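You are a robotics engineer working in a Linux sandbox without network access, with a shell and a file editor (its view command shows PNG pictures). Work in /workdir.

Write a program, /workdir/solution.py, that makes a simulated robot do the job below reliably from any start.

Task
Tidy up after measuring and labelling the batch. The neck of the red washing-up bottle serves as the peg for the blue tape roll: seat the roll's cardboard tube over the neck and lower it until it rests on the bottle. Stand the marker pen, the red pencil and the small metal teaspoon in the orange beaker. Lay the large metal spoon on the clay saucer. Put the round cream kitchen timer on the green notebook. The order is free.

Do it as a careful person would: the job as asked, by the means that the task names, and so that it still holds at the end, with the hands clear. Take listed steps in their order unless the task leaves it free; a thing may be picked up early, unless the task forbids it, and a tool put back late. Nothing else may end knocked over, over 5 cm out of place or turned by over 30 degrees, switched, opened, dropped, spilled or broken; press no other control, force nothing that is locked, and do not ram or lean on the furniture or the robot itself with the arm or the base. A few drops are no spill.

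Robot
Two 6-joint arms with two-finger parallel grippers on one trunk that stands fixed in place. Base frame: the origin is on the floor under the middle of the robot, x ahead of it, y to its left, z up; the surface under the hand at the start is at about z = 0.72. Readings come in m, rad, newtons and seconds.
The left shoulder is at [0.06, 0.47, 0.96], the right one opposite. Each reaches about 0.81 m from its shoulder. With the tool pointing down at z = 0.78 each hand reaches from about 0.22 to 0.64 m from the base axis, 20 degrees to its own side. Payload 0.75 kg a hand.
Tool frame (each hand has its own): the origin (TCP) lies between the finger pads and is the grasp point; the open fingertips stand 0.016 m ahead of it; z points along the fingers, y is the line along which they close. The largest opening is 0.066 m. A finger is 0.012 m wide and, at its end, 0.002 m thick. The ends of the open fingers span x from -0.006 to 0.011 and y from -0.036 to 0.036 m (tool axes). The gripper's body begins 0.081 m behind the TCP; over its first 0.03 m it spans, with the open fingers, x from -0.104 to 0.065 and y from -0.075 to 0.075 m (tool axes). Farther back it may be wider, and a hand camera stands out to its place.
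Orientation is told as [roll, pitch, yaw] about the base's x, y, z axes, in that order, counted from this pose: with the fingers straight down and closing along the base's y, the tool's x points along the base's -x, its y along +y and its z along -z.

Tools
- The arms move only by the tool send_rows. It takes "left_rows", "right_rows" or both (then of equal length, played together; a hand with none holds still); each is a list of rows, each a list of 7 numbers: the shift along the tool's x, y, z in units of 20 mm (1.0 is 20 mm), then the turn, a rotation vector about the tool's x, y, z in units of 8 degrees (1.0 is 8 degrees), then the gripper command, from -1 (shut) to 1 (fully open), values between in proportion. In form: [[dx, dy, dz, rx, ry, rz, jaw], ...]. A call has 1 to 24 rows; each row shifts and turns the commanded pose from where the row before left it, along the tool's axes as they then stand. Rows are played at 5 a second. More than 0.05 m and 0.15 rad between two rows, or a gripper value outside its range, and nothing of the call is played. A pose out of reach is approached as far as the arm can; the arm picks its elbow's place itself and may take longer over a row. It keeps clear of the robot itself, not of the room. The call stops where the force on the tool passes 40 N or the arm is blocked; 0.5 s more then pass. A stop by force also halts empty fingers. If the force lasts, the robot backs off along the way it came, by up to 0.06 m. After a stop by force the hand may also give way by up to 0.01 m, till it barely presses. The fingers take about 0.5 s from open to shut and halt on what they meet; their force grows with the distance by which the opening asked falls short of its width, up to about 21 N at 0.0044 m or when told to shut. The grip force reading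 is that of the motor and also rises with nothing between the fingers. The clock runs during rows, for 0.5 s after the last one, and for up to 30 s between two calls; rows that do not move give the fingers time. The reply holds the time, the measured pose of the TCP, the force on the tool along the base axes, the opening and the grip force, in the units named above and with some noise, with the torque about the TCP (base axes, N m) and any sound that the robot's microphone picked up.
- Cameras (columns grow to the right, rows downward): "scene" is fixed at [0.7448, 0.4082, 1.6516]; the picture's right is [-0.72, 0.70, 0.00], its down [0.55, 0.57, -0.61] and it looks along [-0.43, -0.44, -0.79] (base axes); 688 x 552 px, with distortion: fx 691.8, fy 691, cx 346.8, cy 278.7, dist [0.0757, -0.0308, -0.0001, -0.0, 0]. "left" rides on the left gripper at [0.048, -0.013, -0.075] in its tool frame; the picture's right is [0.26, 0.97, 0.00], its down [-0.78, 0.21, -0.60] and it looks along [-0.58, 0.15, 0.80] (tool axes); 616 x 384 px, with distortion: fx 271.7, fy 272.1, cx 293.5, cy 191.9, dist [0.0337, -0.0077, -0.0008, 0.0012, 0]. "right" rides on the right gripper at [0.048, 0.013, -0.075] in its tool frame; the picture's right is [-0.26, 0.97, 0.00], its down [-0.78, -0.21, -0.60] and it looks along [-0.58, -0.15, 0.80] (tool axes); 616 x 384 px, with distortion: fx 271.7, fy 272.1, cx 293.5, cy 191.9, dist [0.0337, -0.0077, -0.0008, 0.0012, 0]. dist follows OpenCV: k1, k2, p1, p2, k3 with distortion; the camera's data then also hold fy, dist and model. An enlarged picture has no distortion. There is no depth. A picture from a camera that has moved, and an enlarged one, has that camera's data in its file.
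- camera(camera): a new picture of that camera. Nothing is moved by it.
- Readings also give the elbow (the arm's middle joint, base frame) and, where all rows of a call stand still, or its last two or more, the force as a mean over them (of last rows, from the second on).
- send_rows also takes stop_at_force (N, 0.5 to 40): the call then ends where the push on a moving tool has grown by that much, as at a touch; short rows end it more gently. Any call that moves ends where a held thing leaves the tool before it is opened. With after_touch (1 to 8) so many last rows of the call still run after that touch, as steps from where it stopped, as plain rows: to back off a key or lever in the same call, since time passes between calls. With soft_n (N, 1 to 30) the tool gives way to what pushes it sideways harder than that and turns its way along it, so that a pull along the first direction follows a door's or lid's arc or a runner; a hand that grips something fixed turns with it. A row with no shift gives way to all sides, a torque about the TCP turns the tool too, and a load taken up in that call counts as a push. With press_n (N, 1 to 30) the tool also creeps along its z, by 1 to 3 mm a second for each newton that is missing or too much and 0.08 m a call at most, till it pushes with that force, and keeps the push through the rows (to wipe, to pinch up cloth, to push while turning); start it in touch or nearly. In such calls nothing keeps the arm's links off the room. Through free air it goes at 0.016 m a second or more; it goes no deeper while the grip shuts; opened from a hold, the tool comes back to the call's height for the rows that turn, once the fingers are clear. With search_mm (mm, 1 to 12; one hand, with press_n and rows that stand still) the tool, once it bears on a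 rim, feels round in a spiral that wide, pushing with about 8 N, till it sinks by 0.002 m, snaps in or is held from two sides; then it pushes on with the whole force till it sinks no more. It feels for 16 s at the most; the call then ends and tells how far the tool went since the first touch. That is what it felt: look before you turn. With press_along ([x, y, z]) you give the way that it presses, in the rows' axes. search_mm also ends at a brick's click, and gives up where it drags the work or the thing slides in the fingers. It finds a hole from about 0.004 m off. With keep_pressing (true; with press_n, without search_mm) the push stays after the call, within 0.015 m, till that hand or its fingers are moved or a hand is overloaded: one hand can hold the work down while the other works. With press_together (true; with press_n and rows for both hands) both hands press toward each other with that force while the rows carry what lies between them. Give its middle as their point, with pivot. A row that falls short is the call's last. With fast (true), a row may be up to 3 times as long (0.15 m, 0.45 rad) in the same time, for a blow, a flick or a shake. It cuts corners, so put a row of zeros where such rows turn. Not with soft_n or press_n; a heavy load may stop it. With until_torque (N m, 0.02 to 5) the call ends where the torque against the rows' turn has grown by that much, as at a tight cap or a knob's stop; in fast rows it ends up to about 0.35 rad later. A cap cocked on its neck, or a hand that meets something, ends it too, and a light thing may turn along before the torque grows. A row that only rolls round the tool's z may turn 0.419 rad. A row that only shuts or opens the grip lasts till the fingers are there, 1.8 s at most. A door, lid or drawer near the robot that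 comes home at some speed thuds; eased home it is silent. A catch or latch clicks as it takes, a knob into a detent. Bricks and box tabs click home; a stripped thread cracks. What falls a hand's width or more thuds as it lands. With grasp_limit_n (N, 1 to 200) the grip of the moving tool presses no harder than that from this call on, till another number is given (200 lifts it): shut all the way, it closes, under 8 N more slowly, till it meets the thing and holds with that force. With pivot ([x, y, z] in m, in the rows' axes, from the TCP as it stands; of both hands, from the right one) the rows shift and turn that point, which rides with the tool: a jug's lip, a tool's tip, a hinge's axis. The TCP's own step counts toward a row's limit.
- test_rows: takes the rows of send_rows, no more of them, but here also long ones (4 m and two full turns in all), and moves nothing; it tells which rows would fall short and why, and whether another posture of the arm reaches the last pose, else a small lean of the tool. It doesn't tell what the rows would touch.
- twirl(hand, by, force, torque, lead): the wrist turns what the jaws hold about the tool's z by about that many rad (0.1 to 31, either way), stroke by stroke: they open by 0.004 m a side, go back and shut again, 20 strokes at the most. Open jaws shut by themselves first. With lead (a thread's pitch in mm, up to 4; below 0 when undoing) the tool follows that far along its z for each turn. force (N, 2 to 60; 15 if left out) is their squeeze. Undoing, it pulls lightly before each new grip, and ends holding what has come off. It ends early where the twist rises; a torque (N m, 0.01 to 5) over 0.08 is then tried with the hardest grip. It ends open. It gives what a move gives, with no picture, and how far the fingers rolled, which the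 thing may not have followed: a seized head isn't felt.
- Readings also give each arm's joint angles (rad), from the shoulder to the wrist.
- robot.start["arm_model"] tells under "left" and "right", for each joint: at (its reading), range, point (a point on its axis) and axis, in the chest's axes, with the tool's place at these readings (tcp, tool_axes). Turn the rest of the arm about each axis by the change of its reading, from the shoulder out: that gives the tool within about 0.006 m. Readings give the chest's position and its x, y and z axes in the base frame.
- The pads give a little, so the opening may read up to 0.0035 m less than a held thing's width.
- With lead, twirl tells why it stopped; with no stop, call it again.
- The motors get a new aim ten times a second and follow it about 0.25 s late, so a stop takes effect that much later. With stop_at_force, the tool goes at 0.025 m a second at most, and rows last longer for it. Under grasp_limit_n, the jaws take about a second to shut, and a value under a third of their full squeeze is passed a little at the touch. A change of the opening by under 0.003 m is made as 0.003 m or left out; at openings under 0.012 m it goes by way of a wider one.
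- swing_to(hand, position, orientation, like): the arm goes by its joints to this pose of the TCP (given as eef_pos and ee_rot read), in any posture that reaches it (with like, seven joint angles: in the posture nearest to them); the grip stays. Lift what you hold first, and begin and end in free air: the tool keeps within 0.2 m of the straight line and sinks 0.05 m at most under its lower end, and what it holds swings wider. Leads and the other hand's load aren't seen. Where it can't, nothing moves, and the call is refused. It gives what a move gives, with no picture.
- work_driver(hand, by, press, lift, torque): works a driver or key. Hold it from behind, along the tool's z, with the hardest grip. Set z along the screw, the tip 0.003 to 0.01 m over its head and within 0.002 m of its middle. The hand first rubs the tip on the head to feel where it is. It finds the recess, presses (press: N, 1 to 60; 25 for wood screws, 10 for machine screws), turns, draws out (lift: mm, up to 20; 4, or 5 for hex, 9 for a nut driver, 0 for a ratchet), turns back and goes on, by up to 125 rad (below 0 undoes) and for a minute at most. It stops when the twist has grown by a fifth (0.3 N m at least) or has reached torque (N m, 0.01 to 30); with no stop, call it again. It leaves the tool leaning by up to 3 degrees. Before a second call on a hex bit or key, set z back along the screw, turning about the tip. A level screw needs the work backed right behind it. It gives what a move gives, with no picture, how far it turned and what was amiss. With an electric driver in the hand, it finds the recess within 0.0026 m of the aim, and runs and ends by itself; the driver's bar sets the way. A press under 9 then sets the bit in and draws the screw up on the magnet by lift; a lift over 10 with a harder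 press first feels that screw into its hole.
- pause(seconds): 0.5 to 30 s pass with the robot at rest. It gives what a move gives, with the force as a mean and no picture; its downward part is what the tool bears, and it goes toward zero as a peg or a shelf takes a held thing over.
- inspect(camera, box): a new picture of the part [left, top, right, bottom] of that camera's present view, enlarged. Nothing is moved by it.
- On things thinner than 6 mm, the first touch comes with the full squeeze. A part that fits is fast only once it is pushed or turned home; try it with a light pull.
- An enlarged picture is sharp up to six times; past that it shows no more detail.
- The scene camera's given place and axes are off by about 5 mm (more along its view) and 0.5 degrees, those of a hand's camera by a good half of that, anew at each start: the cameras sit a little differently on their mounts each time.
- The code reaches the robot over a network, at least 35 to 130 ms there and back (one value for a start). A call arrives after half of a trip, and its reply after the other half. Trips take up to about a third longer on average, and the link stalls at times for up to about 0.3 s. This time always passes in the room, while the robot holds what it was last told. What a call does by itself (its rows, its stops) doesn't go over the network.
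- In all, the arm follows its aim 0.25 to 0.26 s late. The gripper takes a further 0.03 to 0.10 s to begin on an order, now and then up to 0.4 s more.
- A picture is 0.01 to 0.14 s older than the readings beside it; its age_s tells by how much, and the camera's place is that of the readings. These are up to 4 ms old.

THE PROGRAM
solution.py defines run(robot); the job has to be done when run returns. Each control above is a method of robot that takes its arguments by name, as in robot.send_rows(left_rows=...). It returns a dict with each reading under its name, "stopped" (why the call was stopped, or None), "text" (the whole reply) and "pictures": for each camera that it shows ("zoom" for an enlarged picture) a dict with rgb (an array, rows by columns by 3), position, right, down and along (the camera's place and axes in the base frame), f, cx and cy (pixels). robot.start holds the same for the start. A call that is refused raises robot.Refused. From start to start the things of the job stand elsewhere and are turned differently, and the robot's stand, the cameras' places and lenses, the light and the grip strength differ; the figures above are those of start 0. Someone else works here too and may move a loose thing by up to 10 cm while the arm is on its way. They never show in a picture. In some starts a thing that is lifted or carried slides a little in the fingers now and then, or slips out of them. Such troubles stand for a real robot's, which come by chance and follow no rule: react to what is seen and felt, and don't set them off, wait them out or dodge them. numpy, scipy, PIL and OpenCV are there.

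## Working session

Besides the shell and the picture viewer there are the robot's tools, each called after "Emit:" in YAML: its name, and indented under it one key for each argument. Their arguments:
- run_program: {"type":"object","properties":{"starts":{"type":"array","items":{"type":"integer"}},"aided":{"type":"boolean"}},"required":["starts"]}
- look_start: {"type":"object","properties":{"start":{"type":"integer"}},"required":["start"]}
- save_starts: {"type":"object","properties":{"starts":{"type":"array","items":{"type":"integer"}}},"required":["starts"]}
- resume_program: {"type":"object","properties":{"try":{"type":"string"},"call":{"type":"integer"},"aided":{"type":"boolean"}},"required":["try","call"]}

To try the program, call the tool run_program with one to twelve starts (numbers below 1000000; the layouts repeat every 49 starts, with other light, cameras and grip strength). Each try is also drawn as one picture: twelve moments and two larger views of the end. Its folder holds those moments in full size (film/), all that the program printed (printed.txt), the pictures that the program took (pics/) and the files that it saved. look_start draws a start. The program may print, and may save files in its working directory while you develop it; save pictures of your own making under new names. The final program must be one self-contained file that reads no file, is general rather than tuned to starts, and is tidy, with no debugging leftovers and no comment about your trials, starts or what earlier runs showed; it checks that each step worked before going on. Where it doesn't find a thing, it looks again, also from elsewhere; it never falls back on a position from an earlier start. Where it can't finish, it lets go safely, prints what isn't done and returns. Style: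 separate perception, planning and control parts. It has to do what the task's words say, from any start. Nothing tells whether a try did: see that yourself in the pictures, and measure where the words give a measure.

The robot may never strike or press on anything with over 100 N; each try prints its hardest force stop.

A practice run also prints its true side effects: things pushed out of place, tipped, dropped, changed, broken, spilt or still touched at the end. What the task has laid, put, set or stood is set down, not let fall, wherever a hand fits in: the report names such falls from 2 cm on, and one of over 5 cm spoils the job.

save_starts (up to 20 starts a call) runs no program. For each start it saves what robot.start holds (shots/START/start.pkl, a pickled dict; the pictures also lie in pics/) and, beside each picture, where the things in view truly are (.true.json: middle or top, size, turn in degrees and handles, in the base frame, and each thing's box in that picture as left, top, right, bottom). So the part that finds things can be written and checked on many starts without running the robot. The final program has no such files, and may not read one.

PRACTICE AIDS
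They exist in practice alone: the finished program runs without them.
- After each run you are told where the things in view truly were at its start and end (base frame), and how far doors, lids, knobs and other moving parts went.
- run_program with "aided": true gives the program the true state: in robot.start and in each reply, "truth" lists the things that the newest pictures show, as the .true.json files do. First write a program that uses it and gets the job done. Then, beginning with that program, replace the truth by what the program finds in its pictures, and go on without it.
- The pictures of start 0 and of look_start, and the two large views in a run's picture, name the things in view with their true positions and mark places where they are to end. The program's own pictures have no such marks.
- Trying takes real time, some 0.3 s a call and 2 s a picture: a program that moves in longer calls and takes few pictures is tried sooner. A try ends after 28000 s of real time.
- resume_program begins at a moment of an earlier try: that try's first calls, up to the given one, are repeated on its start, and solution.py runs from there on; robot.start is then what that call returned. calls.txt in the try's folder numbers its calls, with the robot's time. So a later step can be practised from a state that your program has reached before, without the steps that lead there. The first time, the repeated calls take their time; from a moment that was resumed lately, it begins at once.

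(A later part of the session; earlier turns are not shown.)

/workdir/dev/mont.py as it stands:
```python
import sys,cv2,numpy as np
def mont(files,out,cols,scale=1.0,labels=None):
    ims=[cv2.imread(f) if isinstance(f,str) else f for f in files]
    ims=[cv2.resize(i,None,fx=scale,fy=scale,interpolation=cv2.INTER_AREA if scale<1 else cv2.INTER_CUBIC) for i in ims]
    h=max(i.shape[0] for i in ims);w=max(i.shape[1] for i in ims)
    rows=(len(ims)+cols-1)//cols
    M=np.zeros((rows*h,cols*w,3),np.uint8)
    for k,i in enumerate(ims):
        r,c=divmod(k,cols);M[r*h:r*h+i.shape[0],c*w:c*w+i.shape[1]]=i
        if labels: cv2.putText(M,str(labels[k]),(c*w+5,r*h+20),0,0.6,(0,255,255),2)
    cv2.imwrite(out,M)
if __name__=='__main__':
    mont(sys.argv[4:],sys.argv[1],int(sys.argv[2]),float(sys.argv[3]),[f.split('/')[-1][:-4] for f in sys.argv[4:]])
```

View /workdir/dev/m0.png

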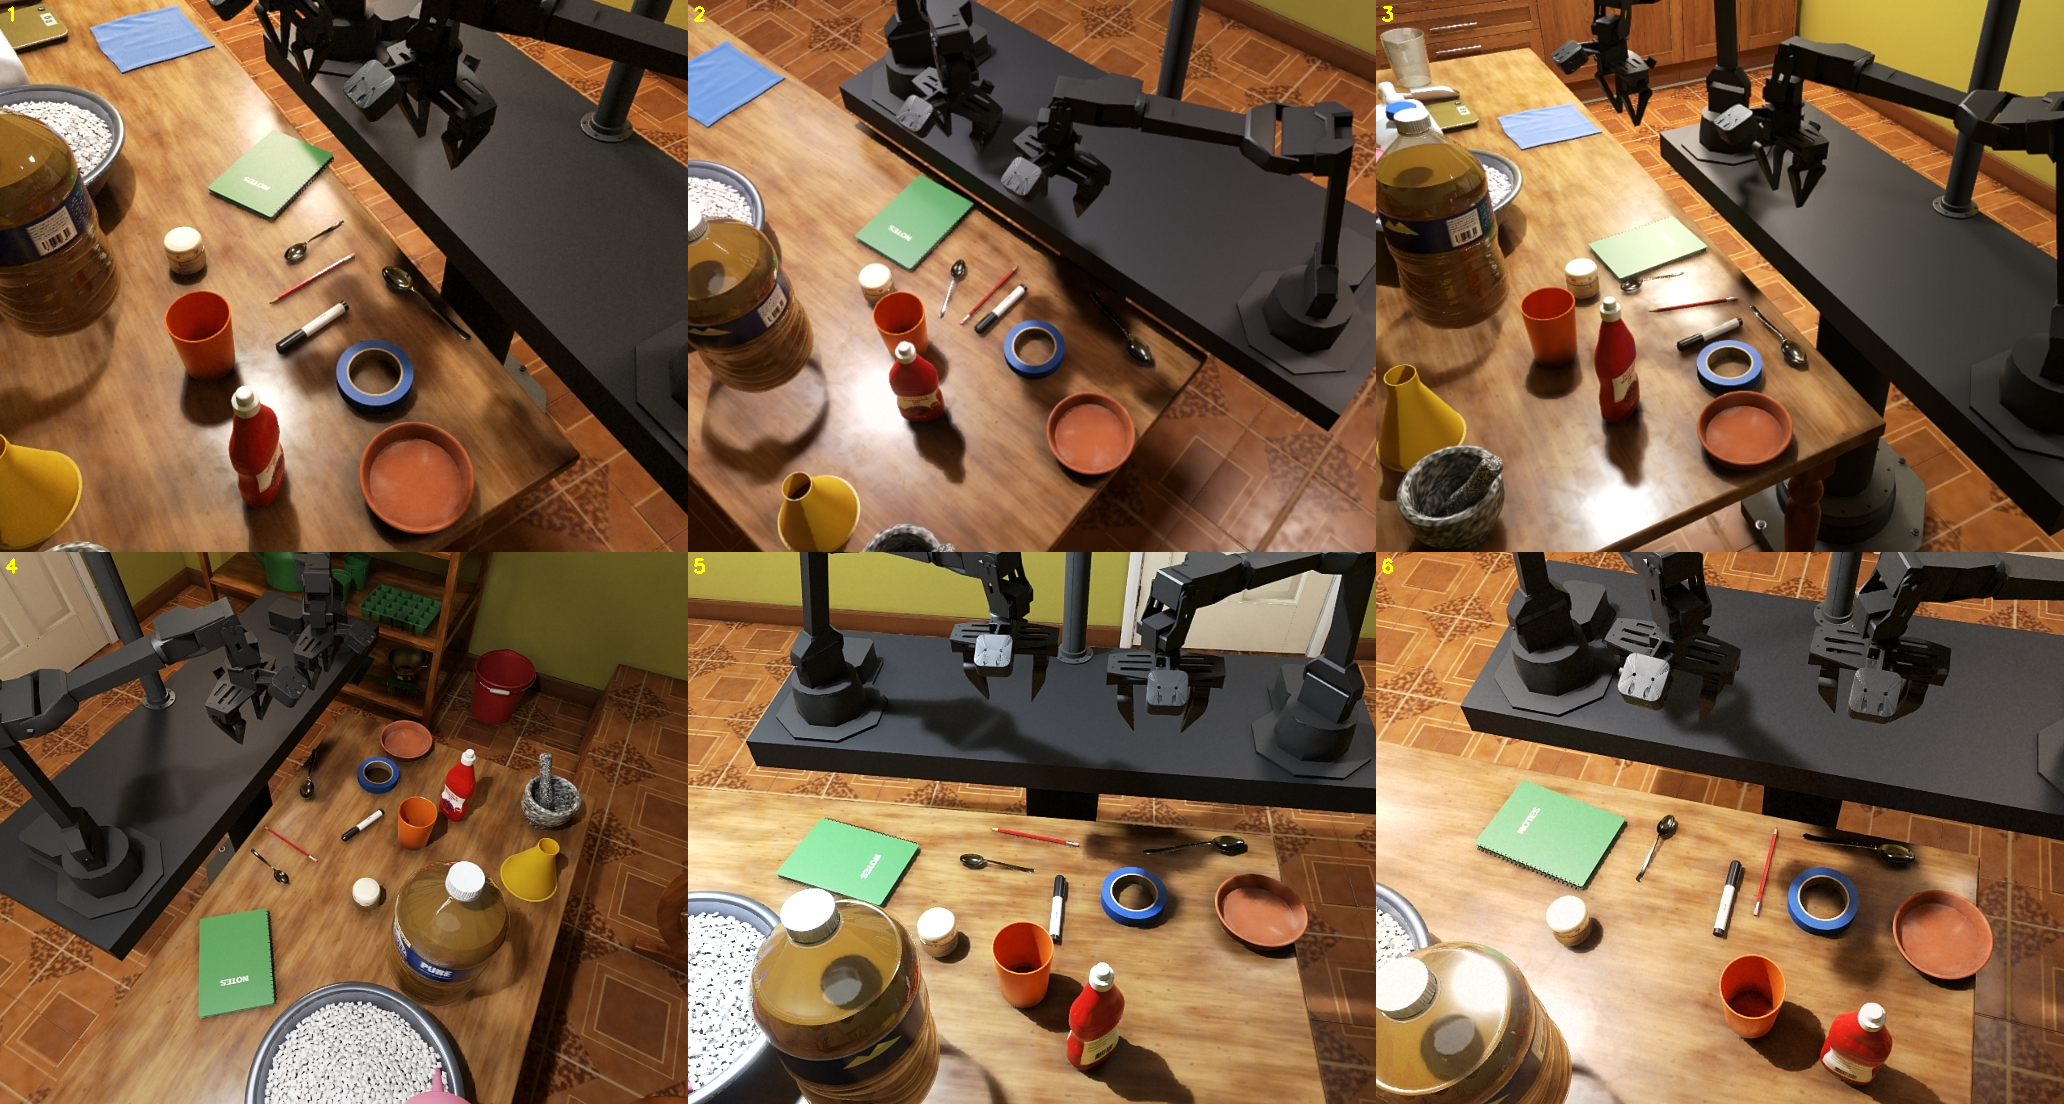

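View /workdir/dev/m6.png

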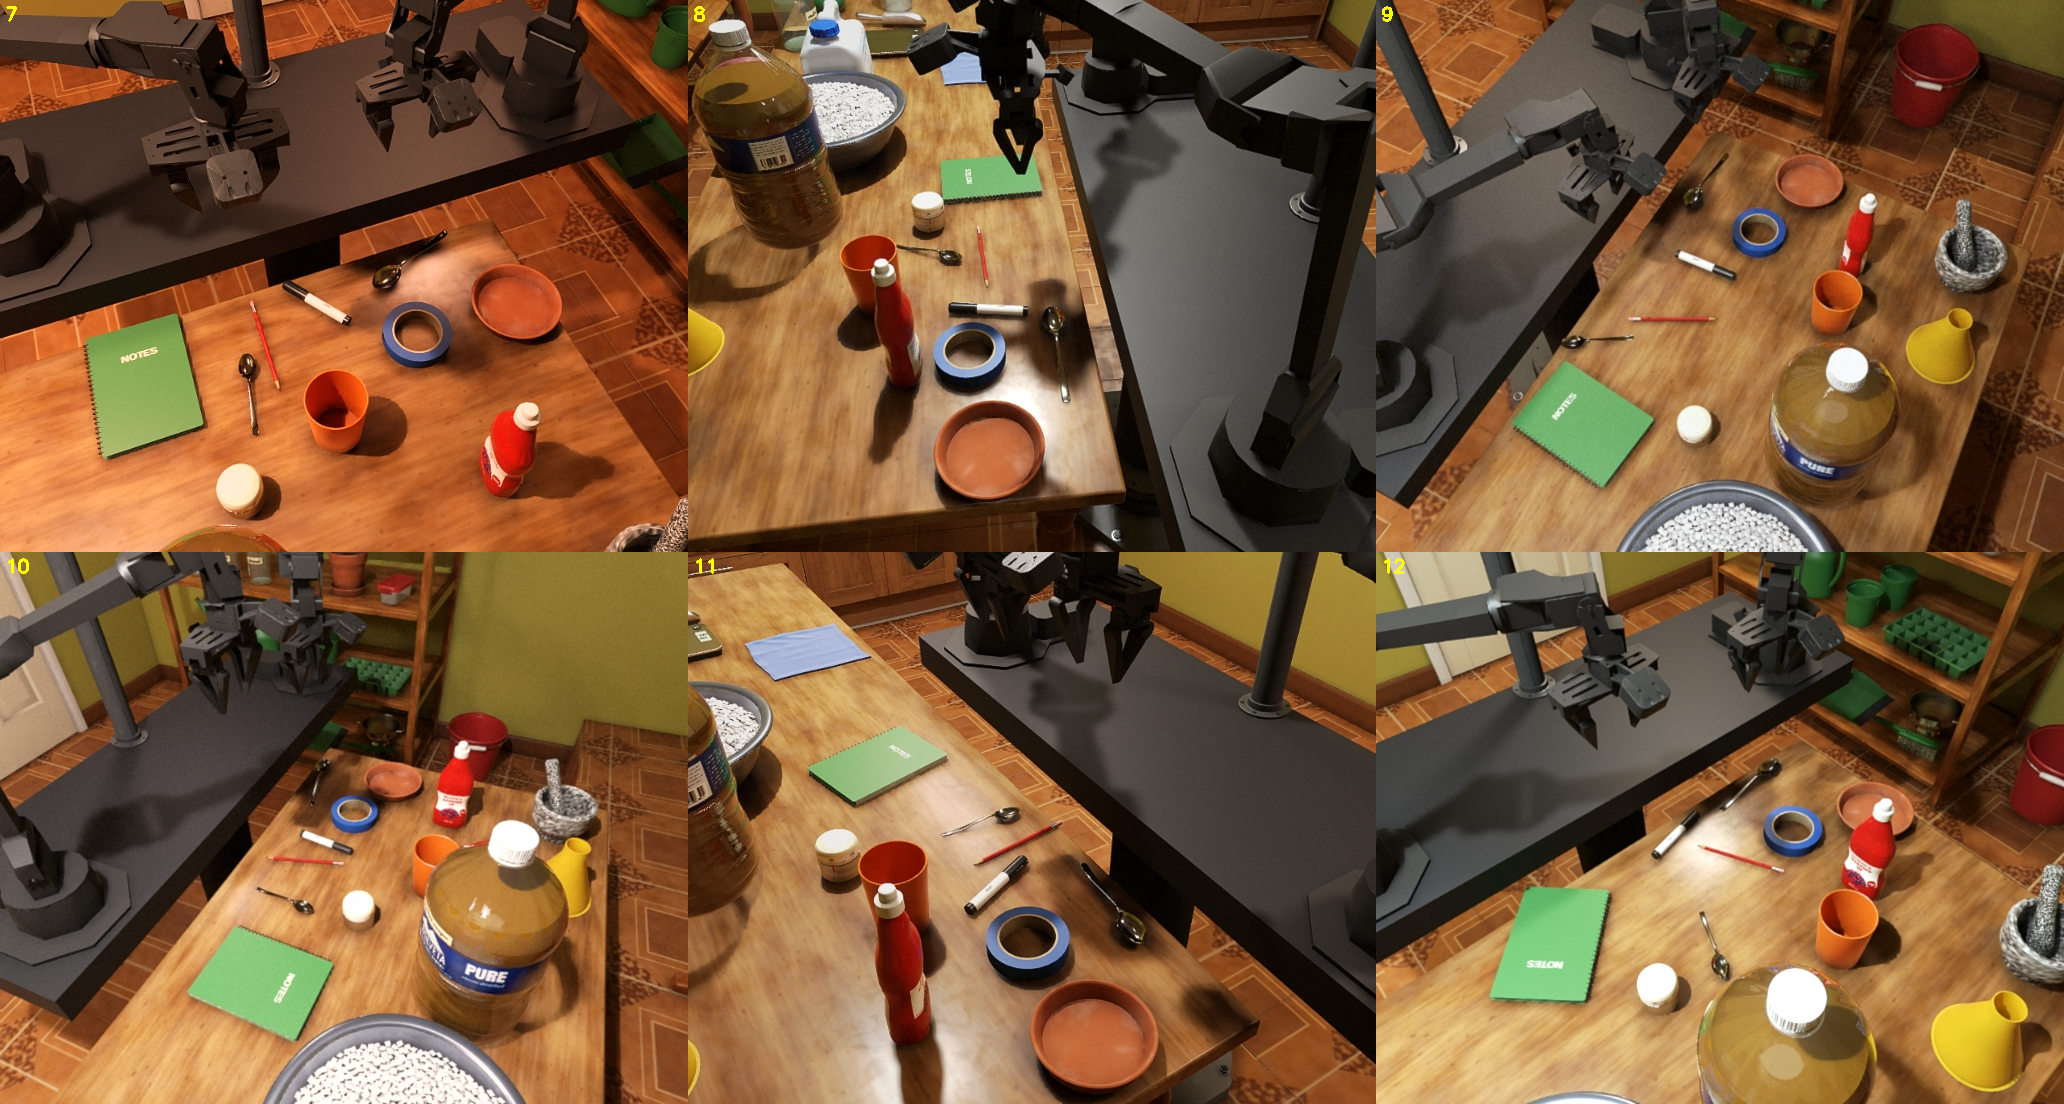

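View /workdir/dev/m12.png

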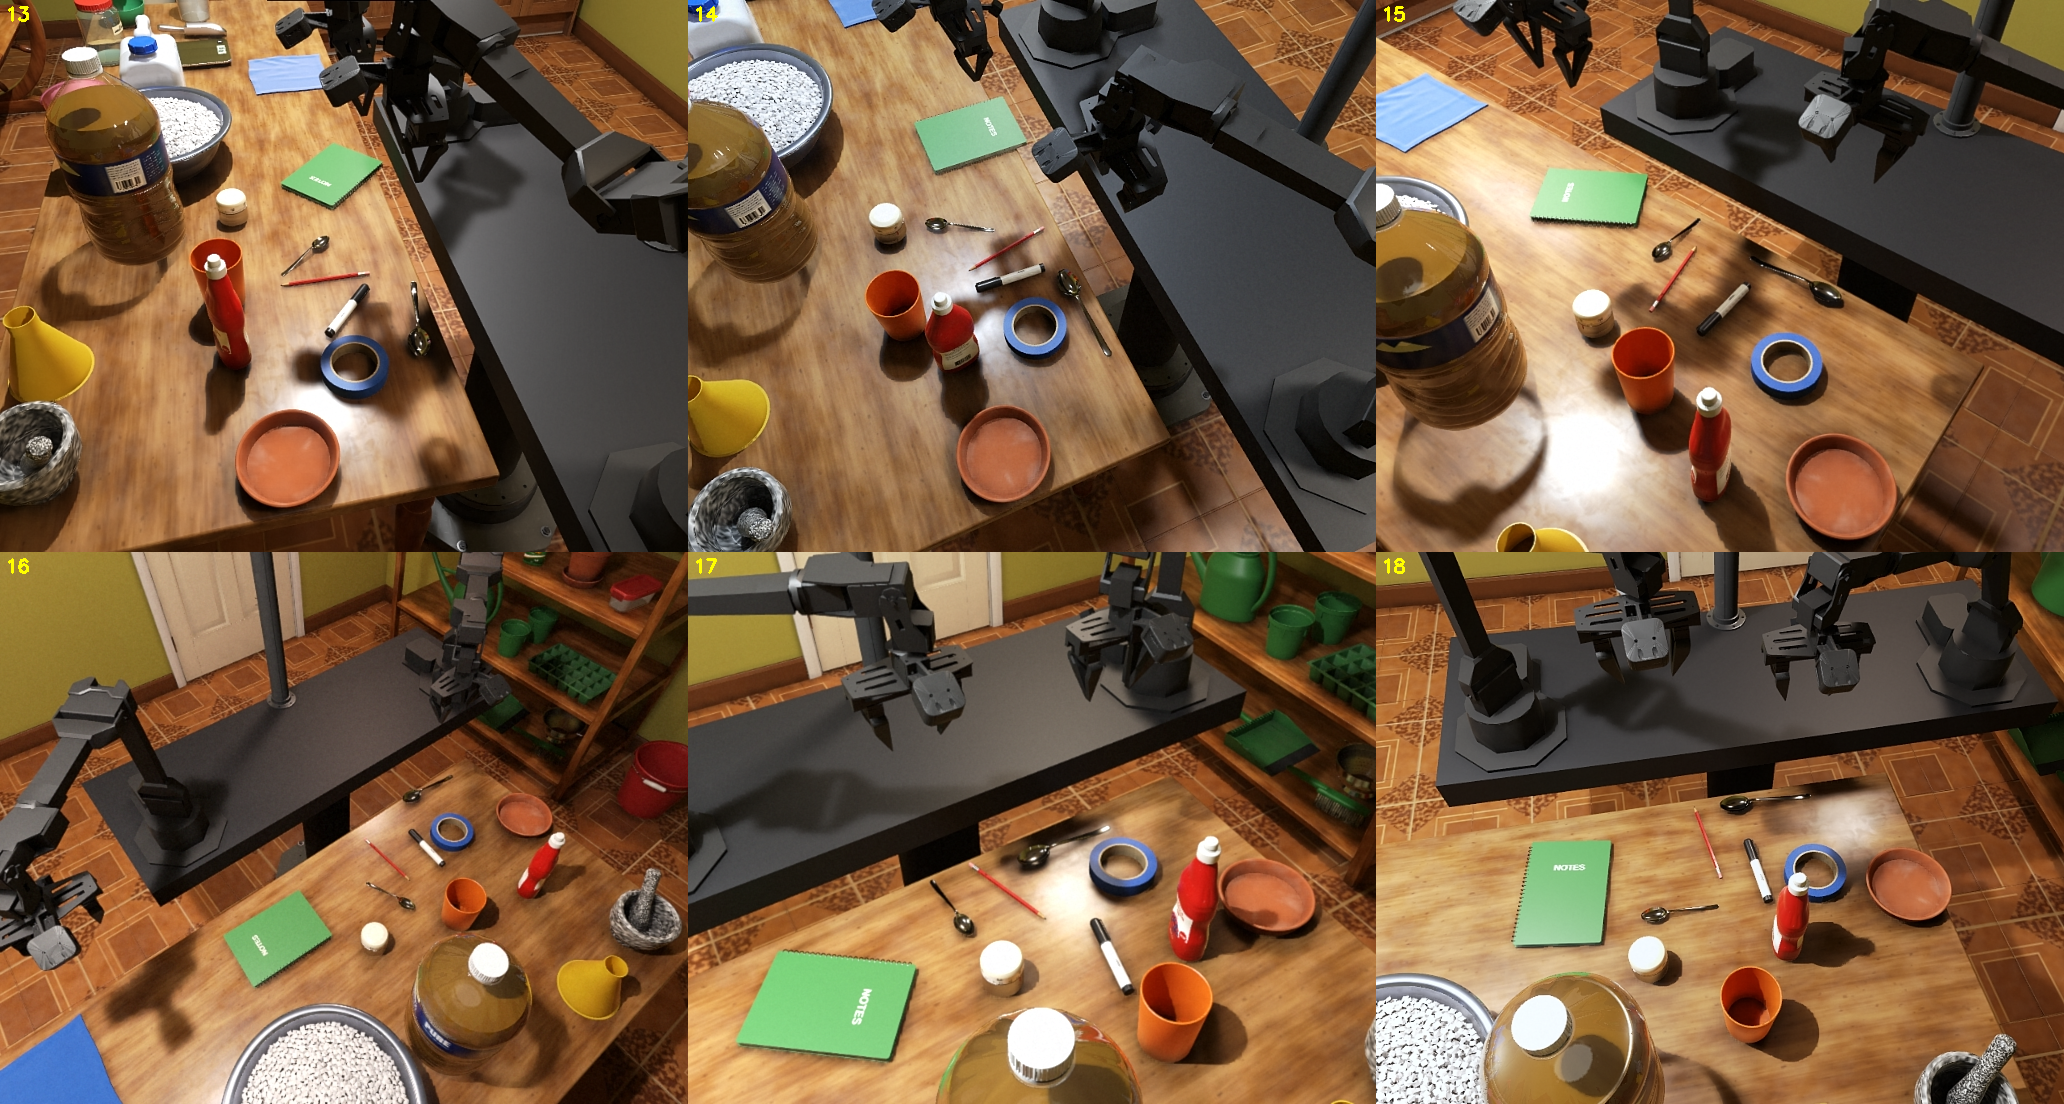

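```bash
cd /workdir; cat > solution.py <<'E'
import numpy as np, pickle, time, os, sys
def run(robot):
    print(os.getcwd(), sys.version, [a for a in dir(robot) if not a.startswith('_')])
    tr = robot.start['truth']
    print(type(tr), tr)
    import json
    r = robot.camera(camera='scene')
    print(r.keys()); print(r['text']); print(r['truth'])
    things = r['truth']
    if isinstance(things, dict): things = things.get('things', things.get('scene'))
    out = {}
    for t in things:
        b = t.get('box')
        if isinstance(b, dict): b = b.get('scene')
        if not b or t['name'] in ('notebook',): continue
        cx, cy = (b[0]+b[2])/2, (b[1]+b[3])/2
        h = max(b[2]-b[0], (b[3]-b[1])*688/552, 80)*0.65
        box = [int(max(0,cx-h)), int(max(0,cy-h*0.8)), int(min(688,cx+h)), int(min(552,cy+h*0.8))]
        z = robot.inspect(camera='scene', box=box)
        print(t['name'], box, z['t'] if 't' in z else None, {k:(v if k!='rgb' else v.shape) for k,v in z['pictures']['zoom'].items()})
        out[t['name']] = z['pictures']['zoom']
    for i in range(3):
        t0=time.time()
        r = robot.send_rows(left_rows=[[0,0,0,0,0,0,1]]*2)
        print(time.time()-t0, r['text'], r.get('pictures',{}).keys())
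    for i in range(2):
        r = robot.send_rows(left_rows=[[0,0,1,0,0,0,1]]*3)
        print(r['text'])
    r = robot.test_rows(left_rows=[[-40,0,1,0,0,0,1]])
    print(r)
    r = robot.test_rows(left_rows=[[-1,0,1,0,0,0,1]])
    print(r)
E
```

```text
(no output)
```

Emit:
run_program:
  starts: [12]
  aided: true

```text
start 12: the program ran to its end; ended at 6 s after 8 calls; force stops 0; side effects: none; picture: runs/002_start12/film.png
truly, at the start (base frame, m): kitchen timer middle [0.488, -0.21, 0.737], turned -16.0 degrees; notebook middle [0.295, -0.28, 0.726], turned -135.0 degrees; spoon middle [0.239, 0.223, 0.729], turned 97.0 degrees; plant saucer middle [0.466, 0.349, 0.734], turned -89.0 degrees; marker pen middle [0.246, 0.02, 0.729], turned 103.0 degrees; orange beaker middle [0.62, 0.065, 0.778], turned -80.0 degrees; pencil middle [0.37, 0.075, 0.724], turned -153.0 degrees; teaspoon middle [0.473, -0.086, 0.727], turned -25.0 degrees; masking tape middle [0.391, 0.193, 0.732], turned 177.0 degrees; washing-up liquid middle [0.56, 0.197, 0.832], turned 0.0 degrees; dial middle [0.488, -0.21, 0.768], turned to 0.0 degrees (shut 0.0, open 355.0)
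truly, at the end (base frame, m): kitchen timer middle [0.488, -0.21, 0.737], turned -16.0 degrees; notebook middle [0.295, -0.28, 0.726], turned -135.0 degrees; spoon middle [0.239, 0.223, 0.729], turned 97.0 degrees; plant saucer middle [0.466, 0.349, 0.734], turned -89.0 degrees; marker pen middle [0.246, 0.02, 0.729], turned 103.0 degrees; orange beaker middle [0.62, 0.065, 0.778], turned -80.0 degrees; pencil middle [0.37, 0.075, 0.724], turned -153.0 degrees; teaspoon middle [0.473, -0.086, 0.727], turned -25.0 degrees; masking tape middle [0.391, 0.193, 0.732], turned 177.0 degrees; washing-up liquid middle [0.56, 0.197, 0.832], turned 0.0 degrees; dial middle [0.488, -0.21, 0.768], turned to 0.0 degrees (shut 0.0, open 355.0)
truly, parts that move: dial turns from 0 (shut) to 355 (open) degrees: 0 at the start, 0 to 0 on the way, 0 at the end
24], 'size': [0.172, 0.008, 0.008], 'yaw': -153.0, 'tilt': 0, 'foot_top_z': [0.72, 0.728]}, {'name': 'teaspoon', 'centre': [0.473, -0.086, 0.727], 'size': [0.14, 0.029, 0.014], 'yaw': -25.0, 'tilt': 0, 'foot_top_z': [0.72, 0.734], 'handles': [[0.455, -0.078, 0.727]]}, {'name': 'masking tape', 'centre': [0.391, 0.193, 0.732], 'size': [0.112, 0.112, 0.025], 'yaw': 177.0, 'tilt': 0, 'foot_top_z': [0.72, 0.745]}, {'name': 'washing-up liquid', 'centre': [0.56, 0.197, 0.832], 'size': [0.078, 0.05, 0.225], 'yaw': 0.0, 'tilt': 0, 'foot_top_z': [0.72, 0.945]}, {'name': 'dial', 'centre': [0.488, -0.21, 0.768], 'moves': 'turns', 'axis': [0.0, 0.0, -1.0], 'pivot': [0.488, -0.21, 0.759], 'now': 0.0, 'shut_open': [0.0, 355.0]}], 'pictures': {}}
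{'stopped': None, 'text': 'every row is in reach', 'every row is in reach': '', 'truth': [{'name': 'kitchen timer', 'centre': [0.488, -0.21, 0.737], 'size': [0.062, 0.062, 0.034], 'yaw': -16.0, 'tilt': 0, 'foot_top_z': [0.72, 0.754]}, {'name': 'notebook', 'centre': [0.295, -0.28, 0.726], 'size': [0.155, 0.21, 0.013], 'yaw': -135.0, 'tilt': 0, 'foot_top_z': [0.72, 0.733]}, {'name': 'spoon', 'centre': [0.239, 0.223, 0.729], 'size': [0.189, 0.039, 0.018], 'yaw': 97.0, 'tilt': 0, 'foot_top_z': [0.72, 0.738], 'handles': [[0.242, 0.197, 0.728]]}, {'name': 'plant saucer', 'centre': [0.466, 0.349, 0.734], 'size': [0.15, 0.15, 0.028], 'yaw': -89.0, 'tilt': 0, 'foot_top_z': [0.72, 0.748]}, {'name': 'marker pen', 'centre': [0.246, 0.02, 0.729], 'size': [0.135, 0.02, 0.018], 'yaw': 103.0, 'tilt': 0, 'foot_top_z': [0.72, 0.738]}, {'name': 'orange beaker', 'centre': [0.62, 0.065, 0.778], 'size': [0.09, 0.088, 0.115], 'yaw': -80.0, 'tilt': 0, 'foot_top_z': [0.72, 0.835]}, {'name': 'pencil', 'centre': [0.37, 0.075, 0.724], 'size': [0.172, 0.008, 0.008], 'yaw': -153.0, 'tilt': 0, 'foot_top_z': [0.72, 0.728]}, {'name': 'teaspoon', 'centre': [0.473, -0.086, 0.727], 'size': [0.14, 0.029, 0.014], 'yaw': -25.0, 'tilt': 0, 'foot_top_z': [0.72, 0.734], 'handles': [[0.455, -0.078, 0.727]]}, {'name': 'masking tape', 'centre': [0.391, 0.193, 0.732], 'size': [0.112, 0.112, 0.025], 'yaw': 177.0, 'tilt': 0, 'foot_top_z': [0.72, 0.745]}, {'name': 'washing-up liquid', 'centre': [0.56, 0.197, 0.832], 'size': [0.078, 0.05, 0.225], 'yaw': 0.0, 'tilt': 0, 'foot_top_z': [0.72, 0.945]}, {'name': 'dial', 'centre': [0.488, -0.21, 0.768], 'moves': 'turns', 'axis': [0.0, 0.0, -1.0], 'pivot': [0.488, -0.21, 0.759], 'now': 0.0, 'shut_open': [0.0, 355.0]}], 'pictures': {}}
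```

```bash
cd /workdir; ls -R runs/002_start12 | head -60; cat runs/002_start12/calls.txt; cut -c1-400 runs/002_start12/printed.txt
```

```text
runs/002_start12:
calls.txt
film
film.png
pics
printed.txt
solution.py

runs/002_start12/film:
00_0s.png
01_0s.png
02_0s.png
03_0s.png
04_0s.png
05_0s.png
06_5s.png
07_5s.png
08_5s.png
09_5s.png
10_6s.png
11_6s.png

runs/002_start12/pics:
000_left.json
000_left.png
000_right.json
000_right.png
000_scene.json
000_scene.png
001_scene.json
001_scene.png
1 0.1 s camera
2 1.1 s send_rows
3 2.1 s send_rows
4 3.0 s send_rows
5 4.2 s send_rows
6 5.4 s send_rows
7 5.5 s test_rows
8 5.6 s test_rows
/workdir/runs/002_start12 3.13.15 (main, Aug  5 2026, 12:25:43) [GCC 15.3.0] ['Refused', 'start']
<class 'list'> [{'name': 'kitchen timer', 'centre': [0.488, -0.21, 0.737], 'size': [0.062, 0.062, 0.034], 'yaw': -16.0, 'tilt': 0, 'foot_top_z': [0.72, 0.754]}, {'name': 'notebook', 'centre': [0.295, -0.28, 0.726], 'size': [0.155, 0.21, 0.013], 'yaw': -135.0, 'tilt': 0, 'foot_top_z': [0.72, 0.733]}, {'name': 'spoon', 'centre': [0.239, 0.223, 0.729], 'size': [0.189, 0.039, 0.018], 'yaw': 97.0, 'til
dict_keys(['stopped', 'text', 'taken', 'truth', 'pictures'])
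taken
[{'name': 'kitchen timer', 'centre': [0.488, -0.21, 0.737], 'size': [0.062, 0.062, 0.034], 'yaw': -16.0, 'tilt': 0, 'foot_top_z': [0.72, 0.754]}, {'name': 'notebook', 'centre': [0.295, -0.28, 0.726], 'size': [0.155, 0.21, 0.013], 'yaw': -135.0, 'tilt': 0, 'foot_top_z': [0.72, 0.733]}, {'name': 'spoon', 'centre': [0.239, 0.223, 0.729], 'size': [0.189, 0.039, 0.018], 'yaw': 97.0, 'tilt': 0, 'foot_to
0.6485064029693604 t: 1.1
left_eef_pos: [0.3194, 0.154, 1.0633]
left_ee_rot: [0.011, 0.009, -0.002]
left_contact_force: [-6.4, 7.8, -5.4]
left_mean force: [-4.85, 6.31, -5.83]
left_torque: [-0.31, -0.12, -0.05]
left_gripper_width: 0.066
left_gripper_force: 0.1
left_joint angles: [0.883, 0.18, 0.0, 1.33, 0.0, 1.648, 0.881]
left_elbow: [0.1311, 0.3829, 1.245]
right_eef_pos: [0.2739, -0.0943, 1.0628]
right_ee_rot: [-0.009, 0.009, 0.002]
right_contact_force: [-3.3, -5.4, -3.6]
right_mean force: [-3.3, -4.99, -3.48]
right_torque: [0.18, -0.24, -0.01]
right_gripper_width: 0.066
right_gripper_force: 0.0
right_joint angles: [1.052, 0.265, 0.0, 1.21, 0.003, 1.679, 1.049]
right_elbow: [0.1269, -0.352, 1.234]
left joints allow a turn about the tool's z of: [3.84, -2.094]
chest position: [-0.0001, 0.0, 0.9599]
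chest axes: [[1.0, 0.0, 0.0], [0.0, 1.0, 0.0], [0.0, 0.0, 1.0]] dict_keys([])
0.6172699928283691 t: 2.1
left_eef_pos: [0.3194, 0.1539, 1.0635]
left_ee_rot: [0.011, 0.009, -0.002]
left_contact_force: [-4.0, 5.7, -5.4]
left_mean force: [-5.01, 6.43, -5.7]
left_torque: [-0.32, -0.15, -0.03]
left_gripper_width: 0.066
left_gripper_force: 0.1
left_joint angles: [0.883, 0.18, 0.0, 1.328, 0.0, 1.648, 0.881]
left_elbow: [0.1311, 0.3829, 1.245]
right_eef_pos: [0.2739, -0.0943, 1.0628]
right_ee_rot: [-0.009, 0.009, 0.002]
right_contact_force: [-3.4, -4.7, -3.2]
right_mean force: [-3.56, -4.91, -3.78]
right_torque: [0.18, -0.19, -0.01]
right_gripper_width: 0.066
right_gripper_force: 0.0
right_joint angles: [1.052, 0.265, 0.0, 1.21, 0.003, 1.679, 1.049]
right_elbow: [0.128, -0.3521, 1.234]
left joints allow a turn about the tool's z of: [3.84, -2.094]
chest position: [-0.0001, 0.0, 0.9599]
chest axes: [[1.0, 0.0, 0.0], [0.0, 1.0, 0.0], [0.0, 0.0, 1.0]] dict_keys([])
0.6251935958862305 t: 3.0
left_eef_pos: [0.3194, 0.1538, 1.0636]
left_ee_rot: [0.011, 0.009, -0.002]
left_contact_force: [-4.2, 5.7, -4.2]
left_mean force: [-4.75, 5.74, -5.07]
left_torque: [-0.25, -0.14, -0.01]
left_gripper_width: 0.066
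left_gripper_force: 0.0
left_joint angles: [0.885, 0.18, 0.0, 1.328, 0.0, 1.648, 0.881]
left_elbow: [0.1311, 0.3829, 1.245]
right_eef_pos: [0.274, -0.0943, 1.0629]
right_ee_rot: [-0.009, 0.009, 0.002]
right_contact_force: [-4.4, -4.4, -2.6]
right_mean force: [-3.55, -4.63, -3.24]
right_torque: [0.15, -0.19, 0.01]
right_gripper_width: 0.066
right_gripper_force: 0.1
right_joint angles: [1.051, 0.265, 0.0, 1.21, 0.003, 1.679, 1.049]
right_elbow: [0.128, -0.3521, 1.234]
left joints allow a turn about the tool's z of: [3.84, -2.094]
chest position: [-0.0001, 0.0, 0.9599]
chest axes: [[1.0, 0.0, 0.0], [0.0, 1.0, 0.0], [0.0, 0.0, 1.0]] dict_keys([])
t: 4.2
left_eef_pos: [0.3194, 0.1538, 1.009]
left_ee_rot: [0.005, 0.003, 0.0]
left_contact_force: [4.2, -4.2, 6.3]
left_torque: [0.15, 0.27, 0.02]
left_gripper_width: 0.066
left_gripper_force: 0.1
left_joint angles: [0.883, 0.18, 0.0, 1.51, 0.0, 1.457, 0.881]
left_elbow: [0.1308, 0.3828, 1.244]
right_eef_pos: [0.274, -0.0943, 1.063]
right_ee_rot: [-0.009, 0.009, 0.002]
right_contact_force: [-2.5, -4.1, -2.4]
right_torque: [0.14, -0.2, -0.07]
right_gripper_width: 0.066
right_gripper_force: 0.1
right_joint angles: [1.051, 0.265, 0.0, 1.21, 0.003, 1.679, 1.049]
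right_elbow: [0.128, -0.3521, 1.234]
left joints allow a turn about the tool's z of: [3.84, -2.094]
chest position: [-0.0001, 0.0, 0.9599]
chest axes: [[1.0, 0.0, 0.0], [0.0, 1.0, 0.0], [0.0, 0.0, 1.0]]
t: 5.4
left_eef_pos: [0.3195, 0.1524, 0.9516]
left_ee_rot: [0.002, 0.0, -0.002]
left_contact_force: [2.7, -2.4, 6.2]
left_torque: [0.24, 0.21, 0.0]
left_gripper_width: 0.066
left_gripper_force: 0.0
left_joint angles: [0.885, 0.22, 0.0, 1.651, 0.0, 1.272, 0.883]
left_elbow: [0.1378, 0.3742, 1.2401]
right_eef_pos: [0.2741, -0.0943, 1.063]
right_ee_rot: [-0.009, 0.009, 0.002]
right_contact_force: [-2.3, -3.8, -1.3]
right_torque: [0.15, -0.14, -0.04]
right_gripper_width: 0.066
right_gripper_force: 0.0
right_joint angles: [1.051, 0.265, 0.0, 1.21, 0.003, 1.679, 1.049]
right_elbow: [0.128, -0.3521, 1.234]
left joints allow a turn about the tool's z of: [3.84, -2.094]
chest position: [-0.0001, 0.0, 0.9599]
chest axes: [[1.0, 0.0, 0.0], [0.0, 1.0, 0.0], [0.0, 0.0, 1.0]]
{'stopped': None, 'text': 'left hand would fall short: row 1 (row 1: the arm is stretched; short by 0.574 m and 0.0 rad; no clear posture reaches the last pose from here)', 'left hand would fall short': 'row 1 (row 1: the arm is stretched; short by 0.574 m and 0.0 rad; no clear posture reaches the last pose from here)', 'truth': [{'name': 'kitchen timer', 'centre': [0.488, -0.21, 0.737], 'size': [
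{'stopped': None, 'text': 'every row is in reach', 'every row is in reach': '', 'truth': [{'name': 'kitchen timer', 'centre': [0.488, -0.21, 0.737], 'size': [0.062, 0.062, 0.034], 'yaw': -16.0, 'tilt': 0, 'foot_top_z': [0.72, 0.754]}, {'name': 'notebook', 'centre': [0.295, -0.28, 0.726], 'size': [0.155, 0.21, 0.013], 'yaw': -135.0, 'tilt': 0, 'foot_top_z': [0.72, 0.733]}, {'name': 'spoon', 'centre
```

```bash
cd /workdir; cat > solution.py <<'E'
import numpy as np, pickle, time, os, sys, cv2
def proj(c,P):
    P=np.atleast_2d(P)-c['position']
    z=P@c['along'];x=P@c['right']/z;y=P@c['down']/z
    k=c.get('dist',[0]*5);r2=x*x+y*y;s=1+k[0]*r2+k[1]*r2*r2
    return np.c_[c['f']*x*s+c['cx'],c.get('fy',c['f'])*y*s+c['cy']]
def run(robot):
    c=robot.start['pictures']['scene']
    out = {'start':robot.start}
    for t in robot.start['truth']:
        if t['name'] in ('dial',) or 'size' not in t or 'vinegar' in t['name'] or 'cap' in t['name']: continue
        (cx,cy),=proj(c,np.array(t['centre']))
        h=max(max(t['size'])*c['f']/np.linalg.norm(c['position']-t['centre'])*0.75,57)
        box = [int(max(0,cx-h)), int(max(0,cy-h*0.8)), int(min(688,cx+h)), int(min(552,cy+h*0.8))]
        t0=time.time()
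        z = robot.inspect(camera='scene', box=box)
        print(t['name'], box, time.time()-t0, z['text'], {k:(v if k!='rgb' else v.shape) for k,v in z['pictures']['zoom'].items()})
        out[t['name']] = z['pictures']['zoom']
    pickle.dump(out,open('zooms.pkl','wb'))
E
```

```text
(no output)
```

Emit:
run_program:
  starts: [3,10]
  aided: true

```text
start 3: the program ran to its end; ended at 2 s after 10 calls; force stops 0; side effects: none; picture: runs/003_start3/film.png
truly, at the start (base frame, m): kitchen timer middle [0.512, -0.241, 0.737], turned -168.0 degrees; notebook middle [0.342, -0.315, 0.726], turned 95.0 degrees; spoon middle [0.248, 0.056, 0.729], turned 88.0 degrees; plant saucer middle [0.42, 0.24, 0.734], turned -90.0 degrees; marker pen middle [0.357, 0.002, 0.729], turned 6.0 degrees; orange beaker middle [0.618, -0.088, 0.778], turned 99.0 degrees; pencil middle [0.34, -0.092, 0.724], turned -15.0 degrees; teaspoon middle [0.38, -0.2, 0.727], turned 0.0 degrees; masking tape middle [0.37, 0.1, 0.732], turned -90.0 degrees; washing-up liquid middle [0.566, 0.087, 0.832], turned -141.0 degrees; dial middle [0.512, -0.241, 0.768], turned to 0.0 degrees (shut 0.0, open 355.0); white bottle cap middle [0.731, -0.307, 1.099], turned -46.0 degrees; big vinegar bottle middle [0.731, -0.307, 0.913], turned -46.0 degrees
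truly, at the end (base frame, m): kitchen timer middle [0.512, -0.241, 0.737], turned -168.0 degrees; notebook middle [0.342, -0.315, 0.726], turned 95.0 degrees; spoon middle [0.248, 0.056, 0.729], turned 88.0 degrees; plant saucer middle [0.42, 0.24, 0.734], turned -90.0 degrees; marker pen middle [0.357, 0.002, 0.729], turned 6.0 degrees; orange beaker middle [0.618, -0.088, 0.778], turned 99.0 degrees; pencil middle [0.34, -0.092, 0.724], turned -15.0 degrees; teaspoon middle [0.38, -0.2, 0.727], turned 0.0 degrees; masking tape middle [0.37, 0.1, 0.732], turned -90.0 degrees; washing-up liquid middle [0.566, 0.087, 0.832], turned -141.0 degrees; dial middle [0.512, -0.241, 0.768], turned to 0.0 degrees (shut 0.0, open 355.0); white bottle cap middle [0.731, -0.307, 1.099], turned -46.0 degrees; big vinegar bottle middle [0.731, -0.307, 0.913], turned -46.0 degrees
truly, parts that move: dial turns from 0 (shut) to 355 (open) degrees: 0 at the start, 0 to 0 on the way, 0 at the end
48, 688, 3)}
plant saucer [305, 378, 446, 491] 0.5274896621704102 4.89 times; it has an f, cx and cy of its own {'position': array([0.8282, 0.8953, 1.6089]), 'right': array([-0.878 ,  0.4786,  0.    ]), 'down': array([ 0.2854,  0.5235, -0.8028]), 'along': array([-0.3842, -0.7049, -0.5963]), 'f': 3576.7, 'cx': 204.1, 'cy': -484.6, 'age_s': 0.05, 'rgb': (548, 688, 3)}
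marker pen [282, 290, 396, 381] 0.5822830200195312 6.02 times; it has an f, cx and cy of its own {'position': array([0.8282, 0.8953, 1.6089]), 'right': array([-0.878 ,  0.4786,  0.    ]), 'down': array([ 0.2854,  0.5235, -0.8028]), 'along': array([-0.3842, -0.7049, -0.5963]), 'f': 4406.0, 'cx': 390.7, 'cy': -67.9, 'age_s': 0.024, 'rgb': (548, 688, 3)}
orange beaker [124, 286, 238, 377] 0.6052401065826416 6.03 times; it has an f, cx and cy of its own {'position': array([0.8282, 0.8953, 1.6089]), 'right': array([-0.878 ,  0.4786,  0.    ]), 'down': array([ 0.2854,  0.5235, -0.8028]), 'along': array([-0.3842, -0.7049, -0.5963]), 'f': 4413.8, 'cx': 1338.3, 'cy': -43.8, 'age_s': 0.037, 'rgb': (548, 688, 3)}
pencil [257, 253, 390, 360] 0.5863761901855469 5.12 times; it has an f, cx and cy of its own {'position': array([0.8282, 0.8953, 1.6089]), 'right': array([-0.878 ,  0.4786,  0.    ]), 'down': array([ 0.2854,  0.5235, -0.8028]), 'along': array([-0.3842, -0.7049, -0.5963]), 'f': 3746.3, 'cx': 463.0, 'cy': 131.4, 'age_s': 0.027, 'rgb': (548, 688, 3)}
teaspoon [224, 236, 338, 327] 0.5323522090911865 6.01 times; it has an f, cx and cy of its own {'position': array([0.8282, 0.8953, 1.6089]), 'right': array([-0.878 ,  0.4786,  0.    ]), 'down': array([ 0.2854,  0.5235, -0.8028]), 'along': array([-0.3842, -0.7049, -0.5963]), 'f': 4402.1, 'cx': 738.7, 'cy': 257.1, 'age_s': 0.034, 'rgb': (548, 688, 3)}
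masking tape [302, 324, 416, 415] 0.5364553928375244 6.04 times; it has an f, cx and cy of its own {'position': array([0.8282, 0.8953, 1.6089]), 'right': array([-0.878 ,  0.4786,  0.    ]), 'down': array([ 0.2854,  0.5235, -0.8028]), 'along': array([-0.3842, -0.7049, -0.5963]), 'f': 4417.7, 'cx': 270.5, 'cy': -273.8, 'age_s': 0.051, 'rgb': (548, 688, 3)}
washing-up liquid [138, 274, 352, 445] 0.6393375396728516 3.21 times; it has an f, cx and cy of its own {'position': array([0.8282, 0.8953, 1.6089]), 'right': array([-0.878 ,  0.4786,  0.    ]), 'down': array([ 0.2854,  0.5235, -0.8028]), 'along': array([-0.3842, -0.7049, -0.5963]), 'f': 2351.8, 'cx': 668.9, 'cy': 14.9, 'age_s': 0.048, 'rgb': (548, 688, 3)}

start 10: the program ran to its end; ended at 1 s after 10 calls; force stops 0; side effects: none; picture: runs/003_start10/film.png
truly, at the start (base frame, m): kitchen timer middle [0.505, -0.226, 0.737], turned -164.0 degrees; notebook middle [0.395, -0.409, 0.726], turned -91.0 degrees; spoon middle [0.243, 0.15, 0.729], turned 105.0 degrees; plant saucer middle [0.432, 0.208, 0.734], turned 88.0 degrees; marker pen middle [0.359, -0.058, 0.729], turned -5.0 degrees; orange beaker middle [0.616, -0.092, 0.778], turned -150.0 degrees; pencil middle [0.338, -0.123, 0.724], turned -164.0 degrees; teaspoon middle [0.345, -0.239, 0.727], turned -6.0 degrees; masking tape middle [0.384, 0.056, 0.732], turned -85.0 degrees; washing-up liquid middle [0.601, 0.129, 0.832], turned 7.0 degrees; dial middle [0.505, -0.226, 0.768], turned to 0.0 degrees (shut 0.0, open 355.0)
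truly, at the end (base frame, m): kitchen timer middle [0.505, -0.226, 0.737], turned -164.0 degrees; notebook middle [0.395, -0.409, 0.726], turned -91.0 degrees; spoon middle [0.243, 0.15, 0.729], turned 105.0 degrees; plant saucer middle [0.432, 0.208, 0.734], turned 88.0 degrees; marker pen middle [0.359, -0.058, 0.729], turned -5.0 degrees; orange beaker middle [0.616, -0.092, 0.778], turned -150.0 degrees; pencil middle [0.338, -0.123, 0.724], turned -164.0 degrees; teaspoon middle [0.345, -0.239, 0.727], turned -6.0 degrees; masking tape middle [0.384, 0.056, 0.732], turned -85.0 degrees; washing-up liquid middle [0.601, 0.129, 0.832], turned 7.0 degrees; dial middle [0.505, -0.226, 0.768], turned to 0.0 degrees (shut 0.0, open 355.0)
truly, parts that move: dial turns from 0 (shut) to 355 (open) degrees: 0 at the start, 0 to 0 on the way, 0 at the end
(548, 688, 3)}
plant saucer [336, 189, 450, 280] 0.5681779384613037 6.03 times; it has an f, cx and cy of its own {'position': array([ 0.6997, -0.7654,  1.5013]), 'right': array([0.9244, 0.3814, 0.    ]), 'down': array([ 0.2587, -0.6271, -0.7347]), 'along': array([-0.2802,  0.6792, -0.6784]), 'f': 2870.6, 'cx': 66.4, 'cy': 540.0, 'age_s': 0.08, 'rgb': (548, 688, 3)}
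marker pen [270, 248, 384, 339] 0.5110232830047607 6.02 times; it has an f, cx and cy of its own {'position': array([ 0.6997, -0.7654,  1.5013]), 'right': array([0.9244, 0.3814, 0.    ]), 'down': array([ 0.2587, -0.6271, -0.7347]), 'along': array([-0.2802,  0.6792, -0.6784]), 'f': 2865.6, 'cx': 462.7, 'cy': 184.7, 'age_s': 0.037, 'rgb': (548, 688, 3)}
orange beaker [378, 276, 492, 367] 0.5680959224700928 6.03 times; it has an f, cx and cy of its own {'position': array([ 0.6997, -0.7654,  1.5013]), 'right': array([0.9244, 0.3814, 0.    ]), 'down': array([ 0.2587, -0.6271, -0.7347]), 'along': array([-0.2802,  0.6792, -0.6784]), 'f': 2870.6, 'cx': -184.7, 'cy': 16.2, 'age_s': 0.071, 'rgb': (548, 688, 3)}
pencil [249, 266, 364, 357] 0.5247933864593506 6.00 times; it has an f, cx and cy of its own {'position': array([ 0.6997, -0.7654,  1.5013]), 'right': array([0.9244, 0.3814, 0.    ]), 'down': array([ 0.2587, -0.6271, -0.7347]), 'along': array([-0.2802,  0.6792, -0.6784]), 'f': 2855.4, 'cx': 584.5, 'cy': 77.2, 'age_s': 0.095, 'rgb': (548, 688, 3)}
teaspoon [228, 304, 342, 395] 0.5027921199798584 6.04 times; it has an f, cx and cy of its own {'position': array([ 0.6997, -0.7654,  1.5013]), 'right': array([0.9244, 0.3814, 0.    ]), 'down': array([ 0.2587, -0.6271, -0.7347]), 'along': array([-0.2802,  0.6792, -0.6784]), 'f': 2873.1, 'cx': 715.1, 'cy': -152.2, 'age_s': 0.052, 'rgb': (548, 688, 3)}
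masking tape [298, 220, 412, 311] 0.5292110443115234 6.02 times; it has an f, cx and cy of its own {'position': array([ 0.6997, -0.7654,  1.5013]), 'right': array([0.9244, 0.3814, 0.    ]), 'down': array([ 0.2587, -0.6271, -0.7347]), 'along': array([-0.2802,  0.6792, -0.6784]), 'f': 2865.6, 'cx': 294.7, 'cy': 353.3, 'age_s': 0.095, 'rgb': (548, 688, 3)}
washing-up liquid [384, 179, 528, 294] 0.5431790351867676 4.77 times; it has an f, cx and cy of its own {'position': array([ 0.6997, -0.7654,  1.5013]), 'right': array([0.9244, 0.3814, 0.    ]), 'down': array([ 0.2587, -0.6271, -0.7347]), 'along': array([-0.2802,  0.6792, -0.6784]), 'f': 2272.1, 'cx': -172.7, 'cy': 474.7, 'age_s': 0.052, 'rgb': (548, 688, 3)}
```

```bash
cd /workdir; ls runs/003_start3/pics; cd dev; python3 -c "
from mont import *
import pickle
for s in (3,10):
    d=pickle.load(open(f'../runs/003_start{s}/zooms.pkl','rb'))
    ks=[k for k in d if k not in('start','notebook')]
    mont([d[k]['rgb'][:,:,::-1].copy() for k in ks],f'z{s}.png',3,1,ks)
"
```

```text
000_left.json
000_left.png
000_right.json
000_right.png
000_scene.json
000_scene.png
001_zoom.json
001_zoom.png
002_zoom.json
002_zoom.png
003_zoom.json
003_zoom.png
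004_zoom.json
004_zoom.png
005_zoom.json
005_zoom.png
006_zoom.json
006_zoom.png
007_zoom.json
007_zoom.png
008_zoom.json
008_zoom.png
009_zoom.json
009_zoom.png
010_zoom.json
010_zoom.png
```

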